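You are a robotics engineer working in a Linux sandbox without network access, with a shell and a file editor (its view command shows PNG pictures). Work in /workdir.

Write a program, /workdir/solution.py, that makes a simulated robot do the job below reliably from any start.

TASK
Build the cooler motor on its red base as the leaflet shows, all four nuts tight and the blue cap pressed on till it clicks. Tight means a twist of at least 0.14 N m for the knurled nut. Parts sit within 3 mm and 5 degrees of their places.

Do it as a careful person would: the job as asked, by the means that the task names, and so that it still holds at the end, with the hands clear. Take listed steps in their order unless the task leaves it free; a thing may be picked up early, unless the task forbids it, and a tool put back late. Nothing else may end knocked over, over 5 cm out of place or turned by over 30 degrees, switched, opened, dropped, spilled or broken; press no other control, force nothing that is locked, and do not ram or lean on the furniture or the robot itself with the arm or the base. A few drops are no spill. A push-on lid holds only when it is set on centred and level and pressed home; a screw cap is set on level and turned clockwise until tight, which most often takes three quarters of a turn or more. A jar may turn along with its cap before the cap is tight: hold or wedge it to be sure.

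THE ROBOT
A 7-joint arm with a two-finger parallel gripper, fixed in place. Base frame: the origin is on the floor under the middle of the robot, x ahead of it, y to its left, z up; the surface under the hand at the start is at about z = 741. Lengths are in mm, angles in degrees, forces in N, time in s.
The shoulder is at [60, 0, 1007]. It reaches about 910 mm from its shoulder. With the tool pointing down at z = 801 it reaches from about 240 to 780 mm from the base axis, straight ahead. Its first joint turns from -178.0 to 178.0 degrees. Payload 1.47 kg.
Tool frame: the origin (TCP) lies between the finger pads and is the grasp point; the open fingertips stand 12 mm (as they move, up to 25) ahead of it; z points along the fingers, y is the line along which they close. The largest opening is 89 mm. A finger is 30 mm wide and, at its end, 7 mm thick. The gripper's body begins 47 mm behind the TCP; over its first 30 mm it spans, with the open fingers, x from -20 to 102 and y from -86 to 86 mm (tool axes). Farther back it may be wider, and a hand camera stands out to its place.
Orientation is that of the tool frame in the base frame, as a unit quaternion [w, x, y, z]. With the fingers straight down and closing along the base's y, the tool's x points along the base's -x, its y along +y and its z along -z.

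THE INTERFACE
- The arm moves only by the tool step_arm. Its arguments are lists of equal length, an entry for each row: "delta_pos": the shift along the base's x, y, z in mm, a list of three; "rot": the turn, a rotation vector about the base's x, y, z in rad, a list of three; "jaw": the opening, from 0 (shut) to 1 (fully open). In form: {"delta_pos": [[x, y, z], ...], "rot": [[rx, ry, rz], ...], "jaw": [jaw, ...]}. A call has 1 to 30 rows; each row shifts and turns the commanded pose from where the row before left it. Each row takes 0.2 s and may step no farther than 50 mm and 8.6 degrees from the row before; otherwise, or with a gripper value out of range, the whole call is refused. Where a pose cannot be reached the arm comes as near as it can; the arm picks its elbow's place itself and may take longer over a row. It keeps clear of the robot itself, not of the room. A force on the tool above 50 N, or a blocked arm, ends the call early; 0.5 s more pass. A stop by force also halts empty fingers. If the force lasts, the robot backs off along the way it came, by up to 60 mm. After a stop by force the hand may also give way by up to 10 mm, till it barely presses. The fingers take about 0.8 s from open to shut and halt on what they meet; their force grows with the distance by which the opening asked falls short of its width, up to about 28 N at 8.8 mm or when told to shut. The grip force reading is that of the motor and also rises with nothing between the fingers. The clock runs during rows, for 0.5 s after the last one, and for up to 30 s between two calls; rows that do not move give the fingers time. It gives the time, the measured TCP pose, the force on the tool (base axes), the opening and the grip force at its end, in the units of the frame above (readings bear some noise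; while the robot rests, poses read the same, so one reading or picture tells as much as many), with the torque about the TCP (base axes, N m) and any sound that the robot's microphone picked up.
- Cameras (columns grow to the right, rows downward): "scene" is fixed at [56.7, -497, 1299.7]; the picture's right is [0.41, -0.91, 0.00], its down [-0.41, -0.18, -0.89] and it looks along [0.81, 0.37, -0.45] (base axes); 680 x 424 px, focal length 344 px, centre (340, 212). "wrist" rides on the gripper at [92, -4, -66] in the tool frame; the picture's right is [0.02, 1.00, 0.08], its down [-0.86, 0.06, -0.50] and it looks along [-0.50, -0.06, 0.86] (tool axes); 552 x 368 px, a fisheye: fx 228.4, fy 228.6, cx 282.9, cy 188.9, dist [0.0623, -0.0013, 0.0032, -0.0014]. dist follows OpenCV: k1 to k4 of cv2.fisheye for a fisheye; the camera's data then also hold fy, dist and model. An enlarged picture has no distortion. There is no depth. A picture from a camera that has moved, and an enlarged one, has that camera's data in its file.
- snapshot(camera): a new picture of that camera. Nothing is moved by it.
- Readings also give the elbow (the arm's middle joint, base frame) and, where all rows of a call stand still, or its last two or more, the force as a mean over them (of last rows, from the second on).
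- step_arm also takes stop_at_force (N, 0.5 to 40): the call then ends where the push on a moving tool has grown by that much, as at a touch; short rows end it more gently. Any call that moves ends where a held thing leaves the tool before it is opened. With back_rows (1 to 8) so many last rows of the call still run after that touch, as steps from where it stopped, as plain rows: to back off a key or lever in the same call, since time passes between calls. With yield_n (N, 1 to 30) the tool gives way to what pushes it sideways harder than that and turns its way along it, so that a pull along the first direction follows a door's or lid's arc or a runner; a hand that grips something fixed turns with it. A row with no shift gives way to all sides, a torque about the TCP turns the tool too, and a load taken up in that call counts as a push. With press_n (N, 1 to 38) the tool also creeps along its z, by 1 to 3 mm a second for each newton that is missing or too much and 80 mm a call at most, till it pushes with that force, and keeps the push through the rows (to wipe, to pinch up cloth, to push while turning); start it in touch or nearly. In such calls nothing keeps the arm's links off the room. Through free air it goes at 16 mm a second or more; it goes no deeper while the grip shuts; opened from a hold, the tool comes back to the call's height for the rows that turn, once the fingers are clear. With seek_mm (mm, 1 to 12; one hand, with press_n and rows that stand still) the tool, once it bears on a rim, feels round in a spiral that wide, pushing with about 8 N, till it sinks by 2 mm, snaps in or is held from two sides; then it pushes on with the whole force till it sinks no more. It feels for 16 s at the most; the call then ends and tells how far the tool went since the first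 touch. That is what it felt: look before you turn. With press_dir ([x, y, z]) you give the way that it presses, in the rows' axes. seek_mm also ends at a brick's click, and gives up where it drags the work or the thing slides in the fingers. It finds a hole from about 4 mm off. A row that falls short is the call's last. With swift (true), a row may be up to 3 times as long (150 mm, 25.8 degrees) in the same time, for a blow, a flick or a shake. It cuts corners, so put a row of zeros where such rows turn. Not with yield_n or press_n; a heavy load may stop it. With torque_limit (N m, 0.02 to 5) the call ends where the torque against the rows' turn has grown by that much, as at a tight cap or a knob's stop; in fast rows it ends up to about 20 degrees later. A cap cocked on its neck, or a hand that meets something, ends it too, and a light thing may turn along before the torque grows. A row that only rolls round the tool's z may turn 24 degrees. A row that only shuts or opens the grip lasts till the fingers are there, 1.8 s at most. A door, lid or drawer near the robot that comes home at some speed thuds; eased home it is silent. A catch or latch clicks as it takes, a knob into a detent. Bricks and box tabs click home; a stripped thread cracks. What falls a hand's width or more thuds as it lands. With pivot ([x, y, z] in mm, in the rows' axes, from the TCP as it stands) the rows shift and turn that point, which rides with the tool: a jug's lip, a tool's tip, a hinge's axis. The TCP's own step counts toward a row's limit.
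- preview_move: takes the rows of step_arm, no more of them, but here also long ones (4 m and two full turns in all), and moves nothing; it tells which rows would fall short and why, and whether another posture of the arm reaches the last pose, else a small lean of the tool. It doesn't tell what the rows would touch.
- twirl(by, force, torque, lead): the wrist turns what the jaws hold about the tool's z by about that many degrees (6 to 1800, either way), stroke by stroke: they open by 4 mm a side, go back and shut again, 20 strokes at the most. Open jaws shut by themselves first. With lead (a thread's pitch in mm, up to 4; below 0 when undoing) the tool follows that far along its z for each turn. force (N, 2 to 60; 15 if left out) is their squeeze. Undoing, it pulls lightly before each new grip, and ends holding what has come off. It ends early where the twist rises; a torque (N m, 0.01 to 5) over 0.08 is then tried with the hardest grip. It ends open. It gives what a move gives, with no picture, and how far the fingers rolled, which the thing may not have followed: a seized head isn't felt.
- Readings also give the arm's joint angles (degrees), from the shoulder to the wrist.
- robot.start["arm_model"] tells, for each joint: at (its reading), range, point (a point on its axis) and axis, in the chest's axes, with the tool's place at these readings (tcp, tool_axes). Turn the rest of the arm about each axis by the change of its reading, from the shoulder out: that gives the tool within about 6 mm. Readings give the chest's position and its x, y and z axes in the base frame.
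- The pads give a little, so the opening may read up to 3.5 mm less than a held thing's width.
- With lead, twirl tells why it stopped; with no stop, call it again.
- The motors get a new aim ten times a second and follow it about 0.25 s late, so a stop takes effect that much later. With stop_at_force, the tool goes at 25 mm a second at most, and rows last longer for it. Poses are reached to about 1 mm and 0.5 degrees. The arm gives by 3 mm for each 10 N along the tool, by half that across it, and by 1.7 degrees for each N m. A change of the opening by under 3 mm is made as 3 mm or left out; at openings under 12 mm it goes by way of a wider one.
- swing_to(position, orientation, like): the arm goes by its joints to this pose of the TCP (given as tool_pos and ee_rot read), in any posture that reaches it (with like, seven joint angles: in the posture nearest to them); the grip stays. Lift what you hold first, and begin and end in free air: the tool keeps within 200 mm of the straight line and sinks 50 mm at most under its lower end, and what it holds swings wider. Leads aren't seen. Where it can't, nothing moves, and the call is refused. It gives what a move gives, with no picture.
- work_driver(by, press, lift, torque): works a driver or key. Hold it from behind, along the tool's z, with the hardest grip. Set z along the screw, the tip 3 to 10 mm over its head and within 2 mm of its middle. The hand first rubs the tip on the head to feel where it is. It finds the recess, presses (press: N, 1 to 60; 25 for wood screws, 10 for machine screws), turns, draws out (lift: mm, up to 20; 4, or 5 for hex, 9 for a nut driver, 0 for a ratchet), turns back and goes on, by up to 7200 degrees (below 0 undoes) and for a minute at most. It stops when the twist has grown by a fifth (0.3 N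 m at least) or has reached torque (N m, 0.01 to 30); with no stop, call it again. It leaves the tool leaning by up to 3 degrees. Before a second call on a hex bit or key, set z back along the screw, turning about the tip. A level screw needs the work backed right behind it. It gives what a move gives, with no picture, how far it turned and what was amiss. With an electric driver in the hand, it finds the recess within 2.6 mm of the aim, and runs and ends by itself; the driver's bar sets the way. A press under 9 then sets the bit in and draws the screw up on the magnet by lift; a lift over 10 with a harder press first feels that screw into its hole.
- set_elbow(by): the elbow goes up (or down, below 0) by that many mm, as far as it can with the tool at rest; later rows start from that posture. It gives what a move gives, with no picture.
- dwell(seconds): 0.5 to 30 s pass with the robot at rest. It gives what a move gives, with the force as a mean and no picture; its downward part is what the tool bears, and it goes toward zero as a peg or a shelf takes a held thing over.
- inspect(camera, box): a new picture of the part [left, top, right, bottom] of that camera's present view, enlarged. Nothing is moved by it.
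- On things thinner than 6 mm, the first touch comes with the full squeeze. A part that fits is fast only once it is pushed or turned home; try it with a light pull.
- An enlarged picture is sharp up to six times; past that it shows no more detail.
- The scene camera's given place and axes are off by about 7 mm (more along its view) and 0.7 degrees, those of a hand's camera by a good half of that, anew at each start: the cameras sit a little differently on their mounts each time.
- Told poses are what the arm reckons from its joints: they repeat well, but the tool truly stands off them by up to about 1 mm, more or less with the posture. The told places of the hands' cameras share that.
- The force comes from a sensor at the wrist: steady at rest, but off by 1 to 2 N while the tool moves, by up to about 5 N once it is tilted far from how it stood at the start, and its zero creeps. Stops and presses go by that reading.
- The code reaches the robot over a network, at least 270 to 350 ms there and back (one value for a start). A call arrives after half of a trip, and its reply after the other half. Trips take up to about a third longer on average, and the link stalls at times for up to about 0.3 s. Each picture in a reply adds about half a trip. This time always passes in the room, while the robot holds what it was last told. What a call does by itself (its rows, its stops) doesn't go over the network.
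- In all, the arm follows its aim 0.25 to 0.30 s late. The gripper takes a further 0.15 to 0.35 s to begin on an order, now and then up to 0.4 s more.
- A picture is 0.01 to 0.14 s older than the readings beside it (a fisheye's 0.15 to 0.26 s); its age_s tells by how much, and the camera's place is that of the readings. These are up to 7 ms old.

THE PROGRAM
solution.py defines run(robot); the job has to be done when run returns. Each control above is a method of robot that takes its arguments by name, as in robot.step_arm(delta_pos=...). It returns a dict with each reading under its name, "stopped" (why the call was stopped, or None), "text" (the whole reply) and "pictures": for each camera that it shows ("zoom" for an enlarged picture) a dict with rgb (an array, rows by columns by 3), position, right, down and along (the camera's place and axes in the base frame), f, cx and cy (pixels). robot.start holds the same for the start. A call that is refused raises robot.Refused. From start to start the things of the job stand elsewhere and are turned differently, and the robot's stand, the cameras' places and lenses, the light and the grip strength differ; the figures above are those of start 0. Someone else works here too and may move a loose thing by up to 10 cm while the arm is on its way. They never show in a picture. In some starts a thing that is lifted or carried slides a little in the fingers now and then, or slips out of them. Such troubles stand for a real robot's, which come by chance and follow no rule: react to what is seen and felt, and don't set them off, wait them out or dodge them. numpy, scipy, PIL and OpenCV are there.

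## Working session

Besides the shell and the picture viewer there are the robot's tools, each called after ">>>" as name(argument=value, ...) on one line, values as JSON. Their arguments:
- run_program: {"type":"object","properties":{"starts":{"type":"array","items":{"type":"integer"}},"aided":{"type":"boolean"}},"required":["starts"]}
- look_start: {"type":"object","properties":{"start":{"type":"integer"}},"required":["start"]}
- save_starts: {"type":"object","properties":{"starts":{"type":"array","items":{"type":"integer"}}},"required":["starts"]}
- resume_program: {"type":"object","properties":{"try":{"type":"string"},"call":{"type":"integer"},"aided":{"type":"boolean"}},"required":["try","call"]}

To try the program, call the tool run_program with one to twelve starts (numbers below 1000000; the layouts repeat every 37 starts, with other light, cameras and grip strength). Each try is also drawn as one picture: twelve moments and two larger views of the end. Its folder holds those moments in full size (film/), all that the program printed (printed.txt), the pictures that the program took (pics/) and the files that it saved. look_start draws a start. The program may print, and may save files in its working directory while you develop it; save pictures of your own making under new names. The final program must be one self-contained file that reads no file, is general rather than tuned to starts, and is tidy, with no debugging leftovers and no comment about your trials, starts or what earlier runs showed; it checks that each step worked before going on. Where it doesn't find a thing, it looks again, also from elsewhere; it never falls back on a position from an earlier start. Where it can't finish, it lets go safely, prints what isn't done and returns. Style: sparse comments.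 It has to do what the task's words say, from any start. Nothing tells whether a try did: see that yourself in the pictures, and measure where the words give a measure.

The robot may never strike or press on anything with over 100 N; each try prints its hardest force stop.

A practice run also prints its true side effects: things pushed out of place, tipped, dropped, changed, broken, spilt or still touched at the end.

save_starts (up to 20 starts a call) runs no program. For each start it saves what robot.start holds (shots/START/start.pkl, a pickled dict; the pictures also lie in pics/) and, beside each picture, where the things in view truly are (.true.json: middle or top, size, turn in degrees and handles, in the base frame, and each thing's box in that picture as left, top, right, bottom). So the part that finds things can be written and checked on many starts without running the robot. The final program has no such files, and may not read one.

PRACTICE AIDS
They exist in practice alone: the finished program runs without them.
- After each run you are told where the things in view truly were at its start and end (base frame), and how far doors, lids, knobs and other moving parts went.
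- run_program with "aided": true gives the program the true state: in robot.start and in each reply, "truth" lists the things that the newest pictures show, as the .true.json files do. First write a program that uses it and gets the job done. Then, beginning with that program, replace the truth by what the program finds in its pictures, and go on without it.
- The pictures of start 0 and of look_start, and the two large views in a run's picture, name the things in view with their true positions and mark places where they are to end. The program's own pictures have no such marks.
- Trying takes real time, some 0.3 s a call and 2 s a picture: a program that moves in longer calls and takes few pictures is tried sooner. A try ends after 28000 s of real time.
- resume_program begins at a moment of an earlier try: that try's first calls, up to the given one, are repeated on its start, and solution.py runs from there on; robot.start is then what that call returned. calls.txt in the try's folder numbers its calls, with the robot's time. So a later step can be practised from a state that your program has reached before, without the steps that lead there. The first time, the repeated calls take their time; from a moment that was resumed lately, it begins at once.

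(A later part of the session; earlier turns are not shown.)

View /workdir/pics/a.png

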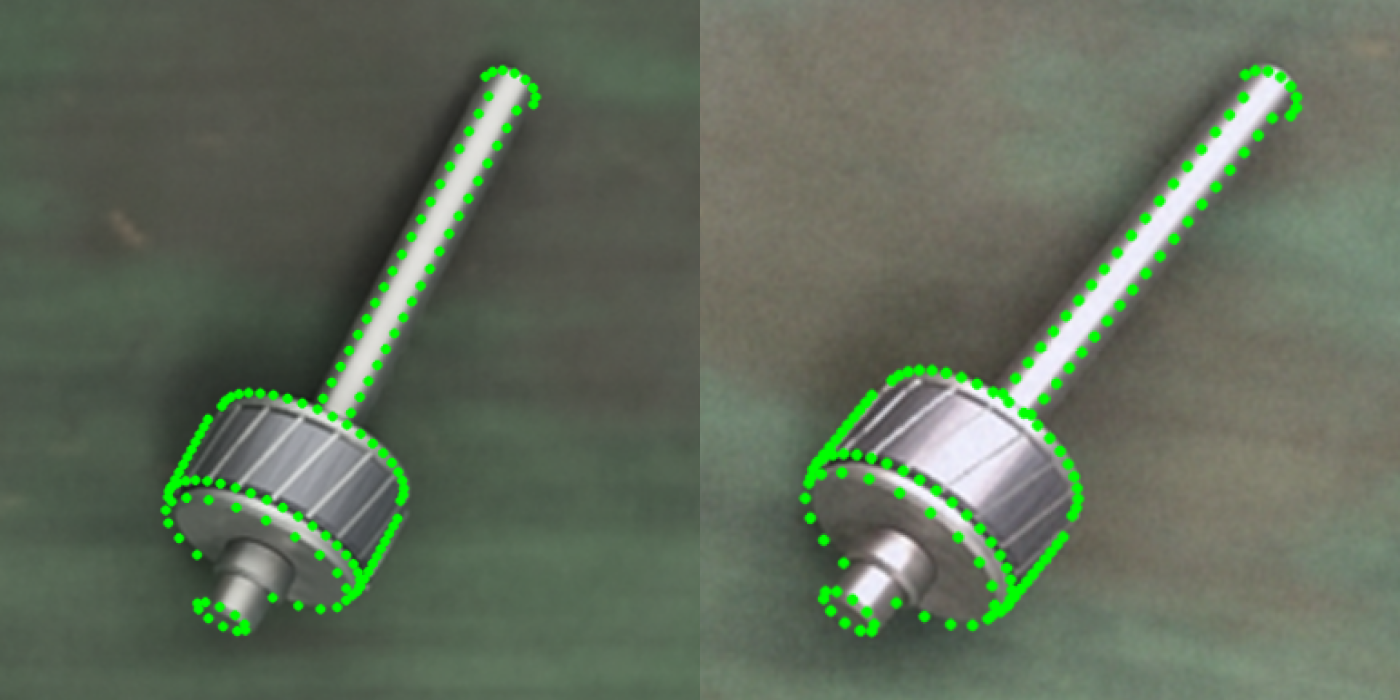

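```bash
cd /workdir && ls . src dev runs && wc -l src/*.py dev/*.py && cat src/a_geom.py src/b_fit.py
```

```text
.:
__pycache__
dev
pics
runs
shots
solution.py
src
start0

dev:
cal1.py
cal2.py
common.py
det1.py
dims.py
dims2.py
e1.py
e2.py
e3.py
e4.py
e5.py
ed.py
lg.sh
lib0.py
mk.sh
mont.py
mount0.pkl
notes.py
t1.py
t2.py
tail.py

runs:
003_start0
004_start0
005_start0
006_start0
007_start0
008_start0
009_start0
009_start1
009_start6
010_start0
011_start0
012_start0
012_start2
012_start3
012_start4
013_start0
013_start1
013_start3
013_start6

src:
a_geom.py
b_fit.py
c_shapes.py
d_arm.py
e_find.py
f_room.py
g_job.py
  107 src/a_geom.py
  228 src/b_fit.py
  103 src/c_shapes.py
  177 src/d_arm.py
  139 src/e_find.py
   66 src/f_room.py
  607 src/g_job.py
   21 dev/cal1.py
   39 dev/cal2.py
   29 dev/common.py
   24 dev/det1.py
   32 dev/dims.py
   37 dev/dims2.py
   18 dev/e1.py
   38 dev/e2.py
   23 dev/e3.py
   20 dev/e4.py
   20 dev/e5.py
    8 dev/ed.py
   52 dev/lib0.py
   14 dev/mont.py
   18 dev/notes.py
   14 dev/t1.py
   19 dev/t2.py
   47 dev/tail.py
 1900 total
"""Builds the cooler motor: finds the parts with the wrist camera and fits them in the leaflet's order."""
from collections import namedtuple
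from functools import lru_cache

import cv2
import numpy as np
from scipy import ndimage
from scipy.optimize import least_squares
from scipy.spatial.transform import Rotation

UP = np.array([0.0, 0.0, 1.0])


class Trouble(Exception):
    """A step that did not work."""


# ---------------------------------------------------------------- geometry

def unit(v):
    return v / (np.linalg.norm(v, axis=-1, keepdims=True) + 1e-12)


def norm(v):
    return float(np.linalg.norm(v))


def wrap(angle, period=360.0):
    return (angle + period / 2) % period - period / 2


def turn(axis, degrees):
    return Rotation.from_rotvec(np.radians(degrees) * np.asarray(axis, float)).as_matrix()


def from_rotvec(w):
    return Rotation.from_rotvec(w).as_matrix()


def rotvec(R):
    return Rotation.from_matrix(R).as_rotvec()


def heading(v):
    return float(np.degrees(np.arctan2(v[1], v[0])))


def along(degrees):
    return np.array([np.cos(np.radians(degrees)), np.sin(np.radians(degrees)), 0.0])


def at_height(p, z):
    return np.array([p[0], p[1], z], float)


def aligning(a, b):
    """The smallest rotation that takes direction a to direction b."""
    w = np.cross(a, b)
    return from_rotvec(unit(w) * np.arctan2(norm(w), a @ b))


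def tool_axes(yaw, lean=0.0):
    """Fingers down with the camera towards yaw; lean swings the fingertips towards the camera's side."""
    return turn(UP, yaw) @ turn([0, 1, 0], -lean) @ np.diag([1.0, -1.0, -1.0])


class Pose:
    """Place, axes and scale of a thing."""

    def __init__(self, p, R=None, s=1.0):
        self.p = np.array(p, float)
        self.R = np.eye(3) if R is None else np.array(R, float)
        self.s = s
        self.score = self.share = 0.0

    def __call__(self, points):
        return self.s * np.asarray(points, float) @ self.R.T + self.p

    def __matmul__(self, other):
        return Pose(self(other.p), self.R @ other.R, self.s * other.s)

    def inverse(self):
        return Pose(-self.R.T @ self.p / self.s, self.R.T, 1 / self.s)

    def shifted(self, d):
        return Pose(self.p + d, self.R, self.s)

    def turned(self, R, about):
        """Turned by R round one of its own points."""
        pivot = self(about)
        return Pose(pivot + R @ (self.p - pivot), R @ self.R, self.s)

    def spun(self, degrees, about=(0, 0, 0), axis=UP):
        return self.turned(turn(axis, degrees), about)

    @property
    def yaw(self):
        return heading(self.R[:, 0])

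    @property
    def tilt(self):
        return float(np.degrees(np.arccos(np.clip(self.R[2, 2], -1, 1))))


def upright(p, yaw=0.0, s=1.0):
    return Pose(p, turn(UP, yaw), s)


# ---------------------------------------------------------------- pictures and edge fitting

def sample(image, uv):
    uv = np.asarray(uv, np.float32)
    return cv2.remap(image, uv[..., 0], uv[..., 1], cv2.INTER_LINEAR, borderMode=cv2.BORDER_CONSTANT)


class View:
    """An enlarged wrist picture, with the pose of the tool and of the camera on it."""

    def __init__(self, picture, tool, mount, width):
        self.rgb = picture["rgb"].astype(np.float32)
        self.f = picture["f"]
        self.c = np.array([picture["cx"], picture["cy"]]) - 0.5
        self.tool, self.mount, self.width = tool, mount, width
        self.slopes = {}

    @property
    def camera(self):
        return self.tool @ self.mount

    def project(self, points):
        q = self.camera.inverse()(points)
        return self.c + self.f * q[..., :2] / np.maximum(q[..., 2:], 1.0)

    def ray(self, uv):
        q = (np.asarray(uv, float) - self.c) / self.f
        return unit(np.concatenate([q, np.ones_like(q[..., :1])], -1)) @ self.camera.R.T

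    def on_plane(self, uv, z):
        d, eye = self.ray(uv), self.camera.p
        return eye + d * (z - eye[2]) / np.minimum(d[..., 2:], -0.05)

    def pixels_per_mm(self, point):
        return self.f / max(self.camera.inverse()(point)[2], 1.0)

    def shows(self, points, margin=3):
        """Which points lie in the picture and not behind the hand."""
        uv = self.project(points)
        seen = np.all((uv > margin) & (uv < np.array(self.rgb.shape[1::-1]) - 1 - margin), axis=-1)
        local = self.tool.inverse()(points)
        for low, high in hand_boxes(self.width):
            seen &= ~behind_box(self.mount.p, local, low, high)
        return seen

    def slope(self, blur):
        blur = max(1.0, round(blur * 2) / 2)
        if blur not in self.slopes:
            soft = cv2.GaussianBlur(self.rgb, (0, 0), blur)
            gx = cv2.Scharr(soft, cv2.CV_32F, 1, 0, scale=1 / 32)
            gy = cv2.Scharr(soft, cv2.CV_32F, 0, 1, scale=1 / 32)
            floor = (0.5 + 0.012 * soft.mean(2)) * 1.5 / np.hypot(blur, 1.1)
            strength = np.sqrt((gx * gx + gy * gy).mean(2) + floor ** 2)
            self.slopes[blur] = gx, gy, strength.astype(np.float32)
        return self.slopes[blur]

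    def response(self, uv, normal, sign, blur):
        """The slope across edges at uv (edges by samples): as it is, and as a share of the whole slope."""
        gx, gy, strength = self.slope(blur)
        g = sample(gx, uv) * normal[:, None, :1] + sample(gy, uv) * normal[:, None, 1:]
        value = np.sqrt((g * g).mean(-1))
        wrong = np.einsum("ijk,ik->ij", g, sign) > 0
        value = np.where(wrong, -value, value)
        return value, value / np.maximum(sample(strength, uv), 0.1)


def behind_box(eye, points, low, high):
    d = points - eye
    d = np.where(np.abs(d) < 1e-9, 1e-9, d)
    a, b = (low - eye) / d, (high - eye) / d
    near, far = np.minimum(a, b).max(-1), np.maximum(a, b).min(-1)
    return (near < far) & (far > 0) & (near < 1)


def behind_cylinder(eye, points, x, y, r, z0, z1):
    d = points - eye
    e = eye[:2] - (x, y)
    a, b = (d[:, :2] ** 2).sum(1) + 1e-9, d[:, :2] @ e
    disc = b * b - a * (e @ e - r * r)
    root = np.sqrt(np.maximum(disc, 0))
    dz = np.where(np.abs(d[:, 2]) < 1e-9, 1e-9, d[:, 2])
    t0, t1 = (z0 - eye[2]) / dz, (z1 - eye[2]) / dz
    near = np.maximum((-b - root) / a, np.minimum(t0, t1))
    far = np.minimum((-b + root) / a, np.maximum(t0, t1))
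    return (disc > 0) & (near < far) & (far > 0) & (near < 1)


def finger_tip(width):
    """How far the fingertips stand ahead of the TCP at this opening."""
    return float(np.sqrt(55.0 ** 2 - (width / 2 - 8.9) ** 2) - 30.0)


def hand_boxes(width):
    """Pads, finger backs and linkage as boxes in the tool frame."""
    h, tip = width / 2, finger_tip(width)
    side = [(15.5, h, h + 7.5, tip - 41, tip), (9, h + 7, h + 15, tip - 41, tip - 6),
            (15.5, h + 2, h + 20, tip - 56, tip - 41), (8, h + 18, h + 33, tip - 66, tip - 50),
            (8, h + 18, min(h + 51, 88), -85, tip - 62)]
    return [(np.array([-x, min(k * y0, k * y1), z0]), np.array([x, max(k * y0, k * y1), z1]))
            for x, y0, y1, z0, z1 in side for k in (1, -1)]


# An edge's sign is the way that the colour changes from its outer to its inner side.
BRIGHT, DARK, ANY = (1, 1, 1), (-1, -1, -1), (0, 0, 0)
RED, NOT_RED, BLUE = (1, -1, 0), (-1, 1, 0), (-1, 0, 1)


def ring(r, z, sign, at=(0, 0), n=40, arc=(0, 360)):
    """Edge samples are rows of point, tangent, outward direction and sign."""
    a = np.radians(arc[0] + (np.arange(n) + 0.5) * (arc[1] - arc[0]) / n)
    out = np.stack([np.cos(a), np.sin(a), 0 * a], 1)
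    return np.hstack([out * r + (*at, z), np.cross(UP, out), out, np.tile(sign, (n, 1))])


def line(p, q, out, sign, n=10):
    p, q = np.array(p, float), np.array(q, float)
    t = (np.arange(n)[:, None] + 0.5) / n
    return np.hstack([p + t * (q - p), np.tile([*unit(q - p), *out, *sign], (n, 1))])


def repeated(count, *edges):
    edges = np.vstack(edges)
    return np.vstack([np.hstack([edges[:, i:i + 3] @ turn(UP, 360 * k / count).T for i in (0, 3, 6)]
                                + [edges[:, 9:]]) for k in range(count)])


class Shape:
    """Edges of a thing, cylinders whose outlines show (walls) and cylinders that hide edges (solids)."""

    def __init__(self, edges, walls=(), solids=()):
        self.edges, self.walls, self.solids = np.vstack(edges), list(walls), list(solids)
        self.middle = np.array([0, 0, np.median(self.edges[:, 2])])

    def seen_in(self, view, pose):
        eye = pose.inverse()(view.camera.p)
        rows = [self.edges]
        for x, y, r, z0, z1, sign in self.walls:
            d = eye[:2] - (x, y)
            if norm(d) > r + 0.15 * abs(eye[2] - z1):
                for k in (1, -1):
                    out = along(heading(d) + k * np.degrees(np.arccos(r / norm(d))))
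                    rows.append(line(out * r + (x, y, z0), out * r + (x, y, z1), out, sign))
        rows = np.vstack(rows)
        for x, y, r, z0, z1 in self.solids:
            rows = rows[~behind_cylinder(eye, rows[:, :3], x, y, r - 0.15, z0 + 0.15, z1 - 0.15)]
        total = max(len(rows), 1)
        rows = rows[view.shows(pose(rows[:, :3] + 0.4 * rows[:, 6:9]))]
        points = pose(rows[:, :3])
        uv = view.project(points)
        tangent = unit(view.project(points + 0.1 * rows[:, 3:6] @ pose.R.T) - uv)
        normal = np.stack([-tangent[:, 1], tangent[:, 0]], 1)
        outward = view.project(points + 0.1 * rows[:, 6:9] @ pose.R.T) - uv
        normal *= np.where((normal * outward).sum(1) < 0, -1, 1)[:, None]
        return points, uv, normal.astype(np.float32), rows[:, 9:].astype(np.float32), len(rows) / total


def search(view, shape, poses, reach):
    """The best of these poses, each also shifted in the picture by up to reach mm, and its score."""
    best = -1.0, poses[0]
    for pose in poses:
        middle = pose(shape.middle)
        span = reach * view.pixels_per_mm(middle)
        step = max(1.5, span / 20)
        _, uv, normal, sign, share = shape.seen_in(view, pose)
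        if len(uv) < 8:
            continue
        grid = np.arange(-int(span / step), int(span / step) + 1) * step
        shifts = np.stack(np.meshgrid(grid, grid), -1).reshape(-1, 2)
        scores = view.response(uv[:, None] + shifts, normal, sign, 0.6 * step)[1].mean(0) * min(1, share / 0.5)
        k = int(scores.argmax())
        if scores[k] > best[0]:
            found = view.on_plane(view.project(middle) + shifts[k], middle[2])
            best = float(scores[k]), pose.shifted(found - middle)
    return best


def edge_offsets(view, uv, normal, sign, reach):
    """For each edge sample, how many pixels along its normal the picture's edge lies, and how clear it is."""
    t = np.linspace(-reach, reach, 2 * int(min(reach * 2, 14)) + 1)
    value, share = view.response(uv[:, None] + t[:, None] * normal[:, None], normal, sign, reach / 6)
    peak = (value[:, 1:-1] >= value[:, :-2]) & (value[:, 1:-1] > value[:, 2:]) & (value[:, 1:-1] > 0)
    merit = np.sqrt(np.abs(value)) * share ** 2 * np.exp(-(t / reach) ** 2)
    k = (merit[:, 1:-1] * peak).argmax(1) + 1
    i = np.arange(len(uv))
    a, b, c = value[i, k - 1], value[i, k], value[i, k + 1]
    fine = np.clip(0.5 * (a - c) / np.minimum(a - 2 * b + c, -1e-6), -1, 1)
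    return t[k] + fine * (t[1] - t[0]), peak[i, k - 1] * np.clip(share[i, k], 0, 1) ** 4


def fit(views, shape, start, sigma, frame=np.eye(3), reach=1.0):
    """Moves the shape onto the pictures' edges. sigma limits shift (mm), turn (degrees) and scale, in frame's axes.

    The pose that comes back has a score: the share of its visible edges that were found.
    """
    sigma = np.maximum(np.array(sigma, float) * [1, 1, 1, *np.radians([1, 1, 1]), 1], 1e-7)
    pose, total = Pose(start.p, start.R, start.s), np.zeros(7)
    for scale in (1, 1, 0.6, 0.35, 0.2, 0.1, 0):
        middle = pose(shape.middle)
        rows, errors, weights, limits, shares = [], [], [], [], []
        for view in views:
            points, uv, normal, sign, share = shape.seen_in(view, pose)
            shares.append(share)
            if len(uv) < 8:
                continue
            density = view.pixels_per_mm(middle)
            window = max(2.5, 0.3 * density, reach * scale * density)
            error, weight = edge_offsets(view, uv, normal, sign, window)
            g = np.stack([((view.project(points + 0.1 * e) - uv) * normal).sum(1) * 10 for e in np.eye(3)], 1)
            arm = points - middle
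            rows.append(np.hstack([g @ frame, np.cross(arm, g) @ frame, (g * arm).sum(1, keepdims=True)]))
            errors.append(error), weights.append(weight), limits.append(np.full(len(uv), window))
        if not rows:
            return pose
        J, error, weight, window = np.vstack(rows) * sigma, *map(np.concatenate, (errors, weights, limits))
        x = np.zeros(7)
        for soft in (0.6, 0.3, 0.2, 0.2):
            w = weight / (1 + ((error - J @ x) / (soft * window)) ** 2) ** 2
            x = np.linalg.solve(J.T @ (J * w[:, None]) + np.eye(7), J.T @ (w * error) - total)
        left = (error - J @ x) / window
        total += x
        x *= sigma
        R, s = from_rotvec(frame @ x[3:6]) @ pose.R, pose.s * (1 + x[6])
        pose = Pose(middle + frame @ x[:3] - s * R @ shape.middle, R, s)
        pose.score = float(np.mean(np.sqrt(weight) * np.exp(-(left / 0.55) ** 2)))
        pose.share = float(np.mean(shares))
    return pose
```

```bash
cd /workdir && cat src/c_shapes.py src/d_arm.py
```

```text
# ---------------------------------------------------------------- the parts, in mm at scale 1

PITCH = 32.0
STUD_TOP = 103.8
SEAT_TOP = 26.1
CORNERS = [(PITCH, PITCH), (-PITCH, PITCH), (-PITCH, -PITCH), (PITCH, -PITCH)]
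DIAGONAL, ACROSS = along(45), along(135)

PLATE_EDGES = repeated(4, line((59.7, -44, 12.3), (59.7, 44, 12.3), (1, 0, 0), RED, 16),
                       ring(15.2, 12.3, RED, (44.5, 44.5), 4, (0, 90)))
STUD_TIPS = repeated(4, ring(1.9, STUD_TOP, ANY, CORNERS[0], 16))

SHAPES = {
    "plate": Shape([PLATE_EDGES, ring(16.6, 26.1, DARK, n=30), ring(19.85, 25.6, BRIGHT, n=30)]),
    "base": Shape([PLATE_EDGES, STUD_TIPS, ring(16.6, 26.1, DARK), ring(19.85, 25.6, BRIGHT)]),
    "stud": Shape([ring(1.9, 0, ANY), ring(2.9, -1.0, ANY)], [(0, 0, 2.9, -14, -2, ANY)], [(0, 0, 1.9, -9, 0)]),
    "shaft": Shape([ring(4.3, 0, ANY), ring(5.82, -1.5, ANY)], solids=[(0, 0, 4.3, -9, 0)]),
    "stand": Shape([ring(33.3, 17.9, RED, n=60), ring(8.6, 17.9, DARK, n=16)]),
    "board": Shape([repeated(2, line((45.7, -85, 9.5), (45.7, 85, 9.5), (1, 0, 0), RED, 30),
                             line((-45, 85.3, 9.5), (45, 85.3, 9.5), (0, 1, 0), RED, 20))]),
    "bearing": Shape([ring(13.0, 9.6, DARK, n=60), ring(8.66, 9.6, BRIGHT), ring(6.0, 8.3, DARK, n=24),
                      ring(15.5, 8.6, BRIGHT, n=24)]),
    "spacer": Shape([ring(3.25, 25.8, DARK), ring(6.15, 26.1, BRIGHT)], [(0, 0, 6.25, 1, 25, ANY)]),
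    "stator": Shape([repeated(4, ring(3.55, 29.0, DARK, CORNERS[0], 20)),
                     repeated(4, line((40.2, -31, 29.0), (40.2, 31, 29.0), (1, 0, 0), ANY, 14)),
                     repeated(4, ring(8.7, 29.0, ANY, (31.5, 31.5), 4, (0, 90)))],
                    solids=[(0, 0, 36.5, 29, 38)]),
    "rotor": Shape([ring(4.3, 128.2, ANY, n=24), ring(5.82, 126.7, ANY, n=24), ring(20.2, 40.9, BRIGHT, n=48),
                    ring(22.4, 37, ANY, n=32)],
                   [(0, 0, 5.85, 42, 125, ANY), (0, 0, 22.4, 19, 35, ANY)], [(0, 0, 5.85, 40, 126), (0, 0, 21, 37, 40.5)]),
    "bracket": Shape([repeated(4, ring(3.5, 4.8, NOT_RED, CORNERS[0], 16)),
                      repeated(4, ring(8.4, 5.5, RED, CORNERS[0], 14, (-60, 150))),
                      repeated(4, *[line(22 * DIAGONAL + k * 6.95 * ACROSS + 5.5 * UP,
                                         38 * DIAGONAL + k * 6.95 * ACROSS + 5.5 * UP, k * ACROSS, RED, 5) for k in (1, -1)]),
                      ring(16.85, 13.5, DARK), ring(20.05, 13.1, RED)], solids=[(0, 0, 20.2, 5, 13)]),
    "nut": Shape([ring(8.8, 11.85, BRIGHT, n=50), ring(3.25, 11.0, DARK, n=24)]),
    "sleeve": Shape([ring(6.1, 16.55, DARK), ring(6.87, 17.3, DARK, n=20), ring(9.2, 16.8, ANY), ring(9.2, 0.2, DARK)],
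                    [(0, 0, 9.2, 1, 16, DARK)], [(0, 0, 9.2, 0, 16)]),
    "fan": Shape([ring(6.0, 20.1, DARK), ring(49.9, 2.5, BRIGHT, n=64), ring(14.3, 20.7, BRIGHT),
                  repeated(8, *[line((20, k * 1.05, 10.5), (48, k * 1.05, 10.5), (0, k, 0), BRIGHT, 4) for k in (1, -1)])]),
    "cap": Shape([ring(9.1, 15.6, BRIGHT), ring(10.7, 11.5, ANY), ring(10.6, 0.4, BLUE)],
                 [(0, 0, 10.7, 1, 11, BLUE)], [(0, 0, 10.6, 0, 11.5), (0, 0, 9.1, 0, 15.6)]),
}

# width: where it is gripped; grip: the fingertips' height on it; period: its symmetry, 0 if it is round.
Part = namedtuple("Part", "count radius height width grip period")
PARTS = {
    "board": Part(1, 97, 20, 0, 0, 180),
    "stand": Part(1, 33.5, 18, 0, 0, 0),
    "fan": Part(1, 50, 20.8, 29, 12.5, 45),
    "stator": Part(1, 54, 41, 80.4, 11, 90),
    "bracket": Part(1, 54, 13.6, 40.4, 7, 90),
    "rotor": Part(1, 22.5, 128.2, 11.7, 93, 0),
    "bearing": Part(2, 15.3, 9.75, 30.5, 4, 0),
    "nut": Part(4, 10, 11.85, 19.3, 4.5, 0),
    "cap": Part(1, 10.7, 18, 21.4, 3, 0),
    "spacer": Part(8, 6.3, 26.6, 12.3, 15, 0),
    "sleeve": Part(1, 9.2, 17.3, 18.4, 6, 0),
}
BOARD_TOP = 9.6
PLATE_TOP = 12.7


def roller(r, z0, z1, sign=ANY):
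    return Shape([ring(r, z0, sign, n=24), ring(r, z1, sign, n=24)], [(0, 0, r, z0, z1, sign)] * 2, [(0, 0, r, z0, z1)])


# Parts that can lie on their side: tilt and height of the axis, and where along it the lowest finger corner goes.
Lying = namedtuple("Lying", "shape tilt height corner")
LYING = {
    "rotor": Lying(Shape([ring(22.4, 19, ANY), ring(22.4, 37, ANY), ring(5.82, 126.7, ANY, n=12)],
                         [(0, 0, 5.85, 44, 84, ANY), (0, 0, 5.85, 84, 126, ANY), (0, 0, 22.4, 19, 37, ANY)],
                         [(0, 0, 22.4, 19, 37), (0, 0, 5.82, 0, 126.7)]), 100, 27.5, 68),
    "spacer": Lying(roller(6.25, 0.4, 26.2), 90, 6.25, 18.5),
    "sleeve": Lying(roller(9.2, 0.4, 16.9, DARK), 90, 9.2, 16),
    "nut": Lying(roller(9.7, 0.5, 11.4), 90, 9.6, 11),
    "cap": Lying(Shape([ring(10.6, 0.4, ANY), ring(9.1, 15.6, ANY)], [(0, 0, 10.7, 1, 11, BLUE)] * 2,
                       [(0, 0, 10.6, 0.4, 11.5), (0, 0, 9.1, 0.4, 15.6)]), 90, 10.7, 11.5),
}


def shape_of(kind, pose):
    return LYING[kind].shape if pose.tilt > 45 else SHAPES[kind]


# The leaflet's steps, with heights of each part's underside above that of the base: where it meets
# its guide (mouth), how far it is led by the fingers (release) and where it ends (home).
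Step = namedtuple("Step", "kind guide mouth release home")
SHAFT_TOP = 148.3
STEPS = {
    "lower bearing": Step("bearing", "seat", 26.1, 24.0, 19.0),
    "lower spacer": Step("spacer", "stud", STUD_TOP, 19.0, PLATE_TOP),
    "stator": Step("stator", "seat", STUD_TOP - 11.4, 27.9, 27.9),
    "rotor": Step("rotor", "seat", 52.0, 20.1, 20.1),
    "upper spacer": Step("spacer", "stud", STUD_TOP, 56.9, 56.9),
    "bracket": Step("bracket", "shaft", SHAFT_TOP, 83.4, 83.4),
    "upper bearing": Step("bearing", "shaft", SHAFT_TOP, 94.7, 90.5),
    "nut": Step("nut", "stud", STUD_TOP, 95.5, 89.2),
    "sleeve": Step("sleeve", "shaft", SHAFT_TOP, 100.2, 100.2),
    "fan": Step("fan", "shaft", SHAFT_TOP, 117.5, 117.5),
    "cap": Step("cap", "shaft", SHAFT_TOP, 142.5, 138.3),
}

# ---------------------------------------------------------------- the arm

SHOULDER = np.array([60.0, 0.0, 1007.0])
FULL_OPEN = 88.7
GIVE = 0.3  # mm that the arm yields for each newton


def azimuth(p):
    return heading(p - SHOULDER)


def stretch(p, R):
    """How far the wrist is from the shoulder at this tool pose; the straight arm measures 649 mm."""
    d = p - 247 * R[:, 2] - SHOULDER
    axial = d @ R[:, 2]
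    return float(np.hypot(axial, norm(d - axial * R[:, 2]) - 76))


def lean_and_yaw(pose):
    lean = aligning(-UP, pose.R[:, 2])
    outward = azimuth(pose.p)
    return rotvec(lean), outward + wrap(heading(lean.T @ pose.R[:, 0]) - outward)


def within_reach(pose):
    while stretch(pose.p, pose.R) > 639:
        pose = pose.shifted(-2 * along(azimuth(pose.p)))
    return pose


def path(start, goal, step, ease=True):
    """Poses along a straight line; the yaw never passes the wrist's end stop."""
    (lean0, yaw0), (lean1, yaw1) = lean_and_yaw(start), lean_and_yaw(goal)
    rows = max(norm(goal.p - start.p) / step, np.hypot(yaw1 - yaw0, np.degrees(norm(lean1 - lean0))) / 7, 0.01)
    speeds = np.ones(int(np.ceil(rows)))
    if ease and rows * step > 8:
        speeds = np.r_[0.3, 0.7, np.ones(int(np.ceil(max(rows - 2, 0)))), 0.65, 0.3, 0.05]
    return [Pose(start.p + t * (goal.p - start.p),
                 from_rotvec(lean0 + t * (lean1 - lean0)) @ tool_axes(yaw0 + t * (yaw1 - yaw0)))
            for t in np.cumsum(speeds) / speeds.sum()]


def camera_pose(picture):
    axes = np.array([picture["right"], picture["down"], picture["along"]]).T
    return Pose(picture["position"], Rotation.from_matrix(axes).as_matrix())


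class Arm:
    def __init__(self, robot):
        self.robot = robot
        self.read(robot.start)
        self.aim, self.samples = self.tool, 1
        self.jaw = min(1.0, self.width / FULL_OPEN)
        self.lens = robot.snapshot(camera="wrist")["pictures"]["wrist"]
        self.told_mount = self.mount = self.tool.inverse() @ camera_pose(self.lens)

    def read(self, reply):
        w, x, y, z = reply["ee_rot"]
        self.tool = Pose(reply["tool_pos"], Rotation.from_quat([x, y, z, w]).as_matrix())
        self.width = reply["grip_width"]
        self.force = np.array(reply["wrist_force"], float)
        self.twist = reply["torque"][2]
        self.reply = reply
        return reply

    def lost_aim(self):
        self.aim, self.samples = self.tool, 0

    def rows(self, poses, **options):
        """Runs through the poses; the aim is kept in step with where the arm lands on average."""
        for i in range(0, len(poses), 30):
            chain = [self.aim] + poses[i:i + 30]
            reply = self.read(self.robot.step_arm(
                delta_pos=[(b.p - a.p).round(5).tolist() for a, b in zip(chain, chain[1:])],
                rot=[rotvec(b.R @ a.R.T).round(7).tolist() for a, b in zip(chain, chain[1:])],
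                jaw=[self.jaw] * (len(chain) - 1), **options))
            self.aim = chain[-1]
            if reply["stopped"] and "stop_at_force" in options:
                nearest = min(chain, key=lambda pose: norm(pose.p - self.tool.p))
                self.aim, self.samples = Pose(at_height(nearest.p, self.tool.p[2]), nearest.R), min(self.samples, 1)
                break
            if reply["stopped"] or "press_n" in options or norm(self.tool.p - self.aim.p) > 25:
                self.lost_aim()
                break
            if not options and norm(chain[-1].p - chain[0].p) > 10:
                self.samples = min(self.samples + 1, 6)
                self.aim = Pose(self.aim.p + (self.tool.p - self.aim.p) / self.samples,
                                from_rotvec(rotvec(self.tool.R @ self.aim.R.T) / self.samples) @ self.aim.R)
        return reply["stopped"]

    def follow(self, *goals, step=45):
        """Straight moves through free air, from one pose to the next."""
        poses = [self.aim]
        for goal in goals:
            poses += path(poses[-1], goal, step)
        stopped = self.rows(poses[1:] + poses[-1:])
        for _ in range(3):
            if not stopped and 1.5 < norm(self.tool.p - goal.p) < 25:
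                self.lost_aim()
                stopped = self.rows(path(self.aim, goal, step) + [goal])
        if stopped or norm(self.tool.p - goal.p) > 5:
            raise Trouble(f"the arm stopped on its way: {stopped or 'out of reach'}")

    def go(self, p, R=None, step=45):
        self.follow(Pose(p, self.aim.R if R is None else R), step=step)

    def lift(self, by, step=20):
        self.follow(within_reach(self.aim.shifted(by * UP)), step=step)

    def feel(self, p, force, step=3.0):
        """A slow move that ends at a touch; tells whether it did."""
        return bool(self.rows(path(self.aim, Pose(p, self.aim.R), step, ease=False), stop_at_force=force))

    def seek(self, force):
        """Feels round for the hole while pushing, then eases off."""
        self.rows([self.aim] * 4, press_n=force, seek_mm=3)
        self.rows([self.aim.shifted(GIVE * max(self.force[2], 0) * UP)] * 2)
        self.lost_aim()

    def push(self, force):
        """From a touch, bears down with this force and no side force, then eases off; gives the height reached."""
        start, zero, outward = self.aim, self.force, along(azimuth(self.aim.p))
        for _ in range(12):
            load = self.force - zero
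            if load[2] > force - 1.5:
                break
            more = float(np.clip(force - load[2], 2, 12))
            shift = 0.14 * at_height(load, 0) - 0.1 * more * outward + (0.1 * load @ outward - GIVE * more) * UP
            if self.rows([self.aim.shifted(shift)] * 2):
                break
            log("   push", self.force - zero, self.tool.p - start.p, self.aim.p - start.p)
        reached = self.tool.p[2]
        self.go(start.p + 2 * UP, start.R, 10)
        return reached

    def roll(self, yaw, p, rate=23.0, **options):
        """Turns the upright tool about its own axis to this yaw, while it goes to p."""
        start, by = self.aim, yaw - lean_and_yaw(self.aim)[1]
        shares = np.linspace(0, 1, int(abs(by) / rate) + 2)[1:]
        return self.rows([Pose(start.p + t * (p - start.p), start.R @ turn(UP, -t * by)) for t in shares], **options)

    def grip(self, width):
        self.jaw = float(np.clip(width / FULL_OPEN, 0, 1))
        self.rows([self.aim])
        return self.width

    def weigh(self):
        self.read(self.robot.dwell(seconds=0.5))
        return self.force

    def unwind(self, p, R):
        """Goes by the joints into the plain posture, with the elbow up."""
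        outward = azimuth(p)
        x, y, z, w = Rotation.from_matrix(R).as_quat().tolist()
        like = [outward, 20, 0, 90, 0, 70, outward - lean_and_yaw(Pose(p, R))[1]]
        self.read(self.robot.swing_to(position=np.asarray(p, float).tolist(), orientation=[w, x, y, z], like=like))
        self.aim, self.samples = Pose(p, R), 3
        if self.reply["stopped"] or norm(self.tool.p - p) > 3:
            self.lost_aim()

    def look(self, point, radius):
        """An enlarged picture of a ball round the point."""
        lens = self.lens
        centre = (self.tool @ self.mount).inverse()(point)
        side = aligning(UP, unit(centre))
        q = centre + radius * np.array([along(a) for a in range(0, 360, 30)]) @ side.T
        theta = np.arctan2(np.hypot(q[:, 0], q[:, 1]), q[:, 2])
        bent = theta * (1 + sum(k * theta ** (2 * i + 2) for i, k in enumerate(lens["dist"])))
        uv = unit(q[:, :2]) * bent[:, None] * (lens["f"], lens["fy"]) + (lens["cx"], lens["cy"])
        size = np.array(lens["rgb"].shape[1::-1])
        low = np.clip(uv.min(0), 0, size - 24)
        high = np.clip(uv.max(0), low + 24, size)
        reply = self.robot.inspect(camera="wrist", box=[int(round(v)) for v in (*low, *high)])
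        picture = reply["pictures"]["zoom"]
        return View(picture, camera_pose(picture) @ self.told_mount.inverse(), self.mount, self.width)
```

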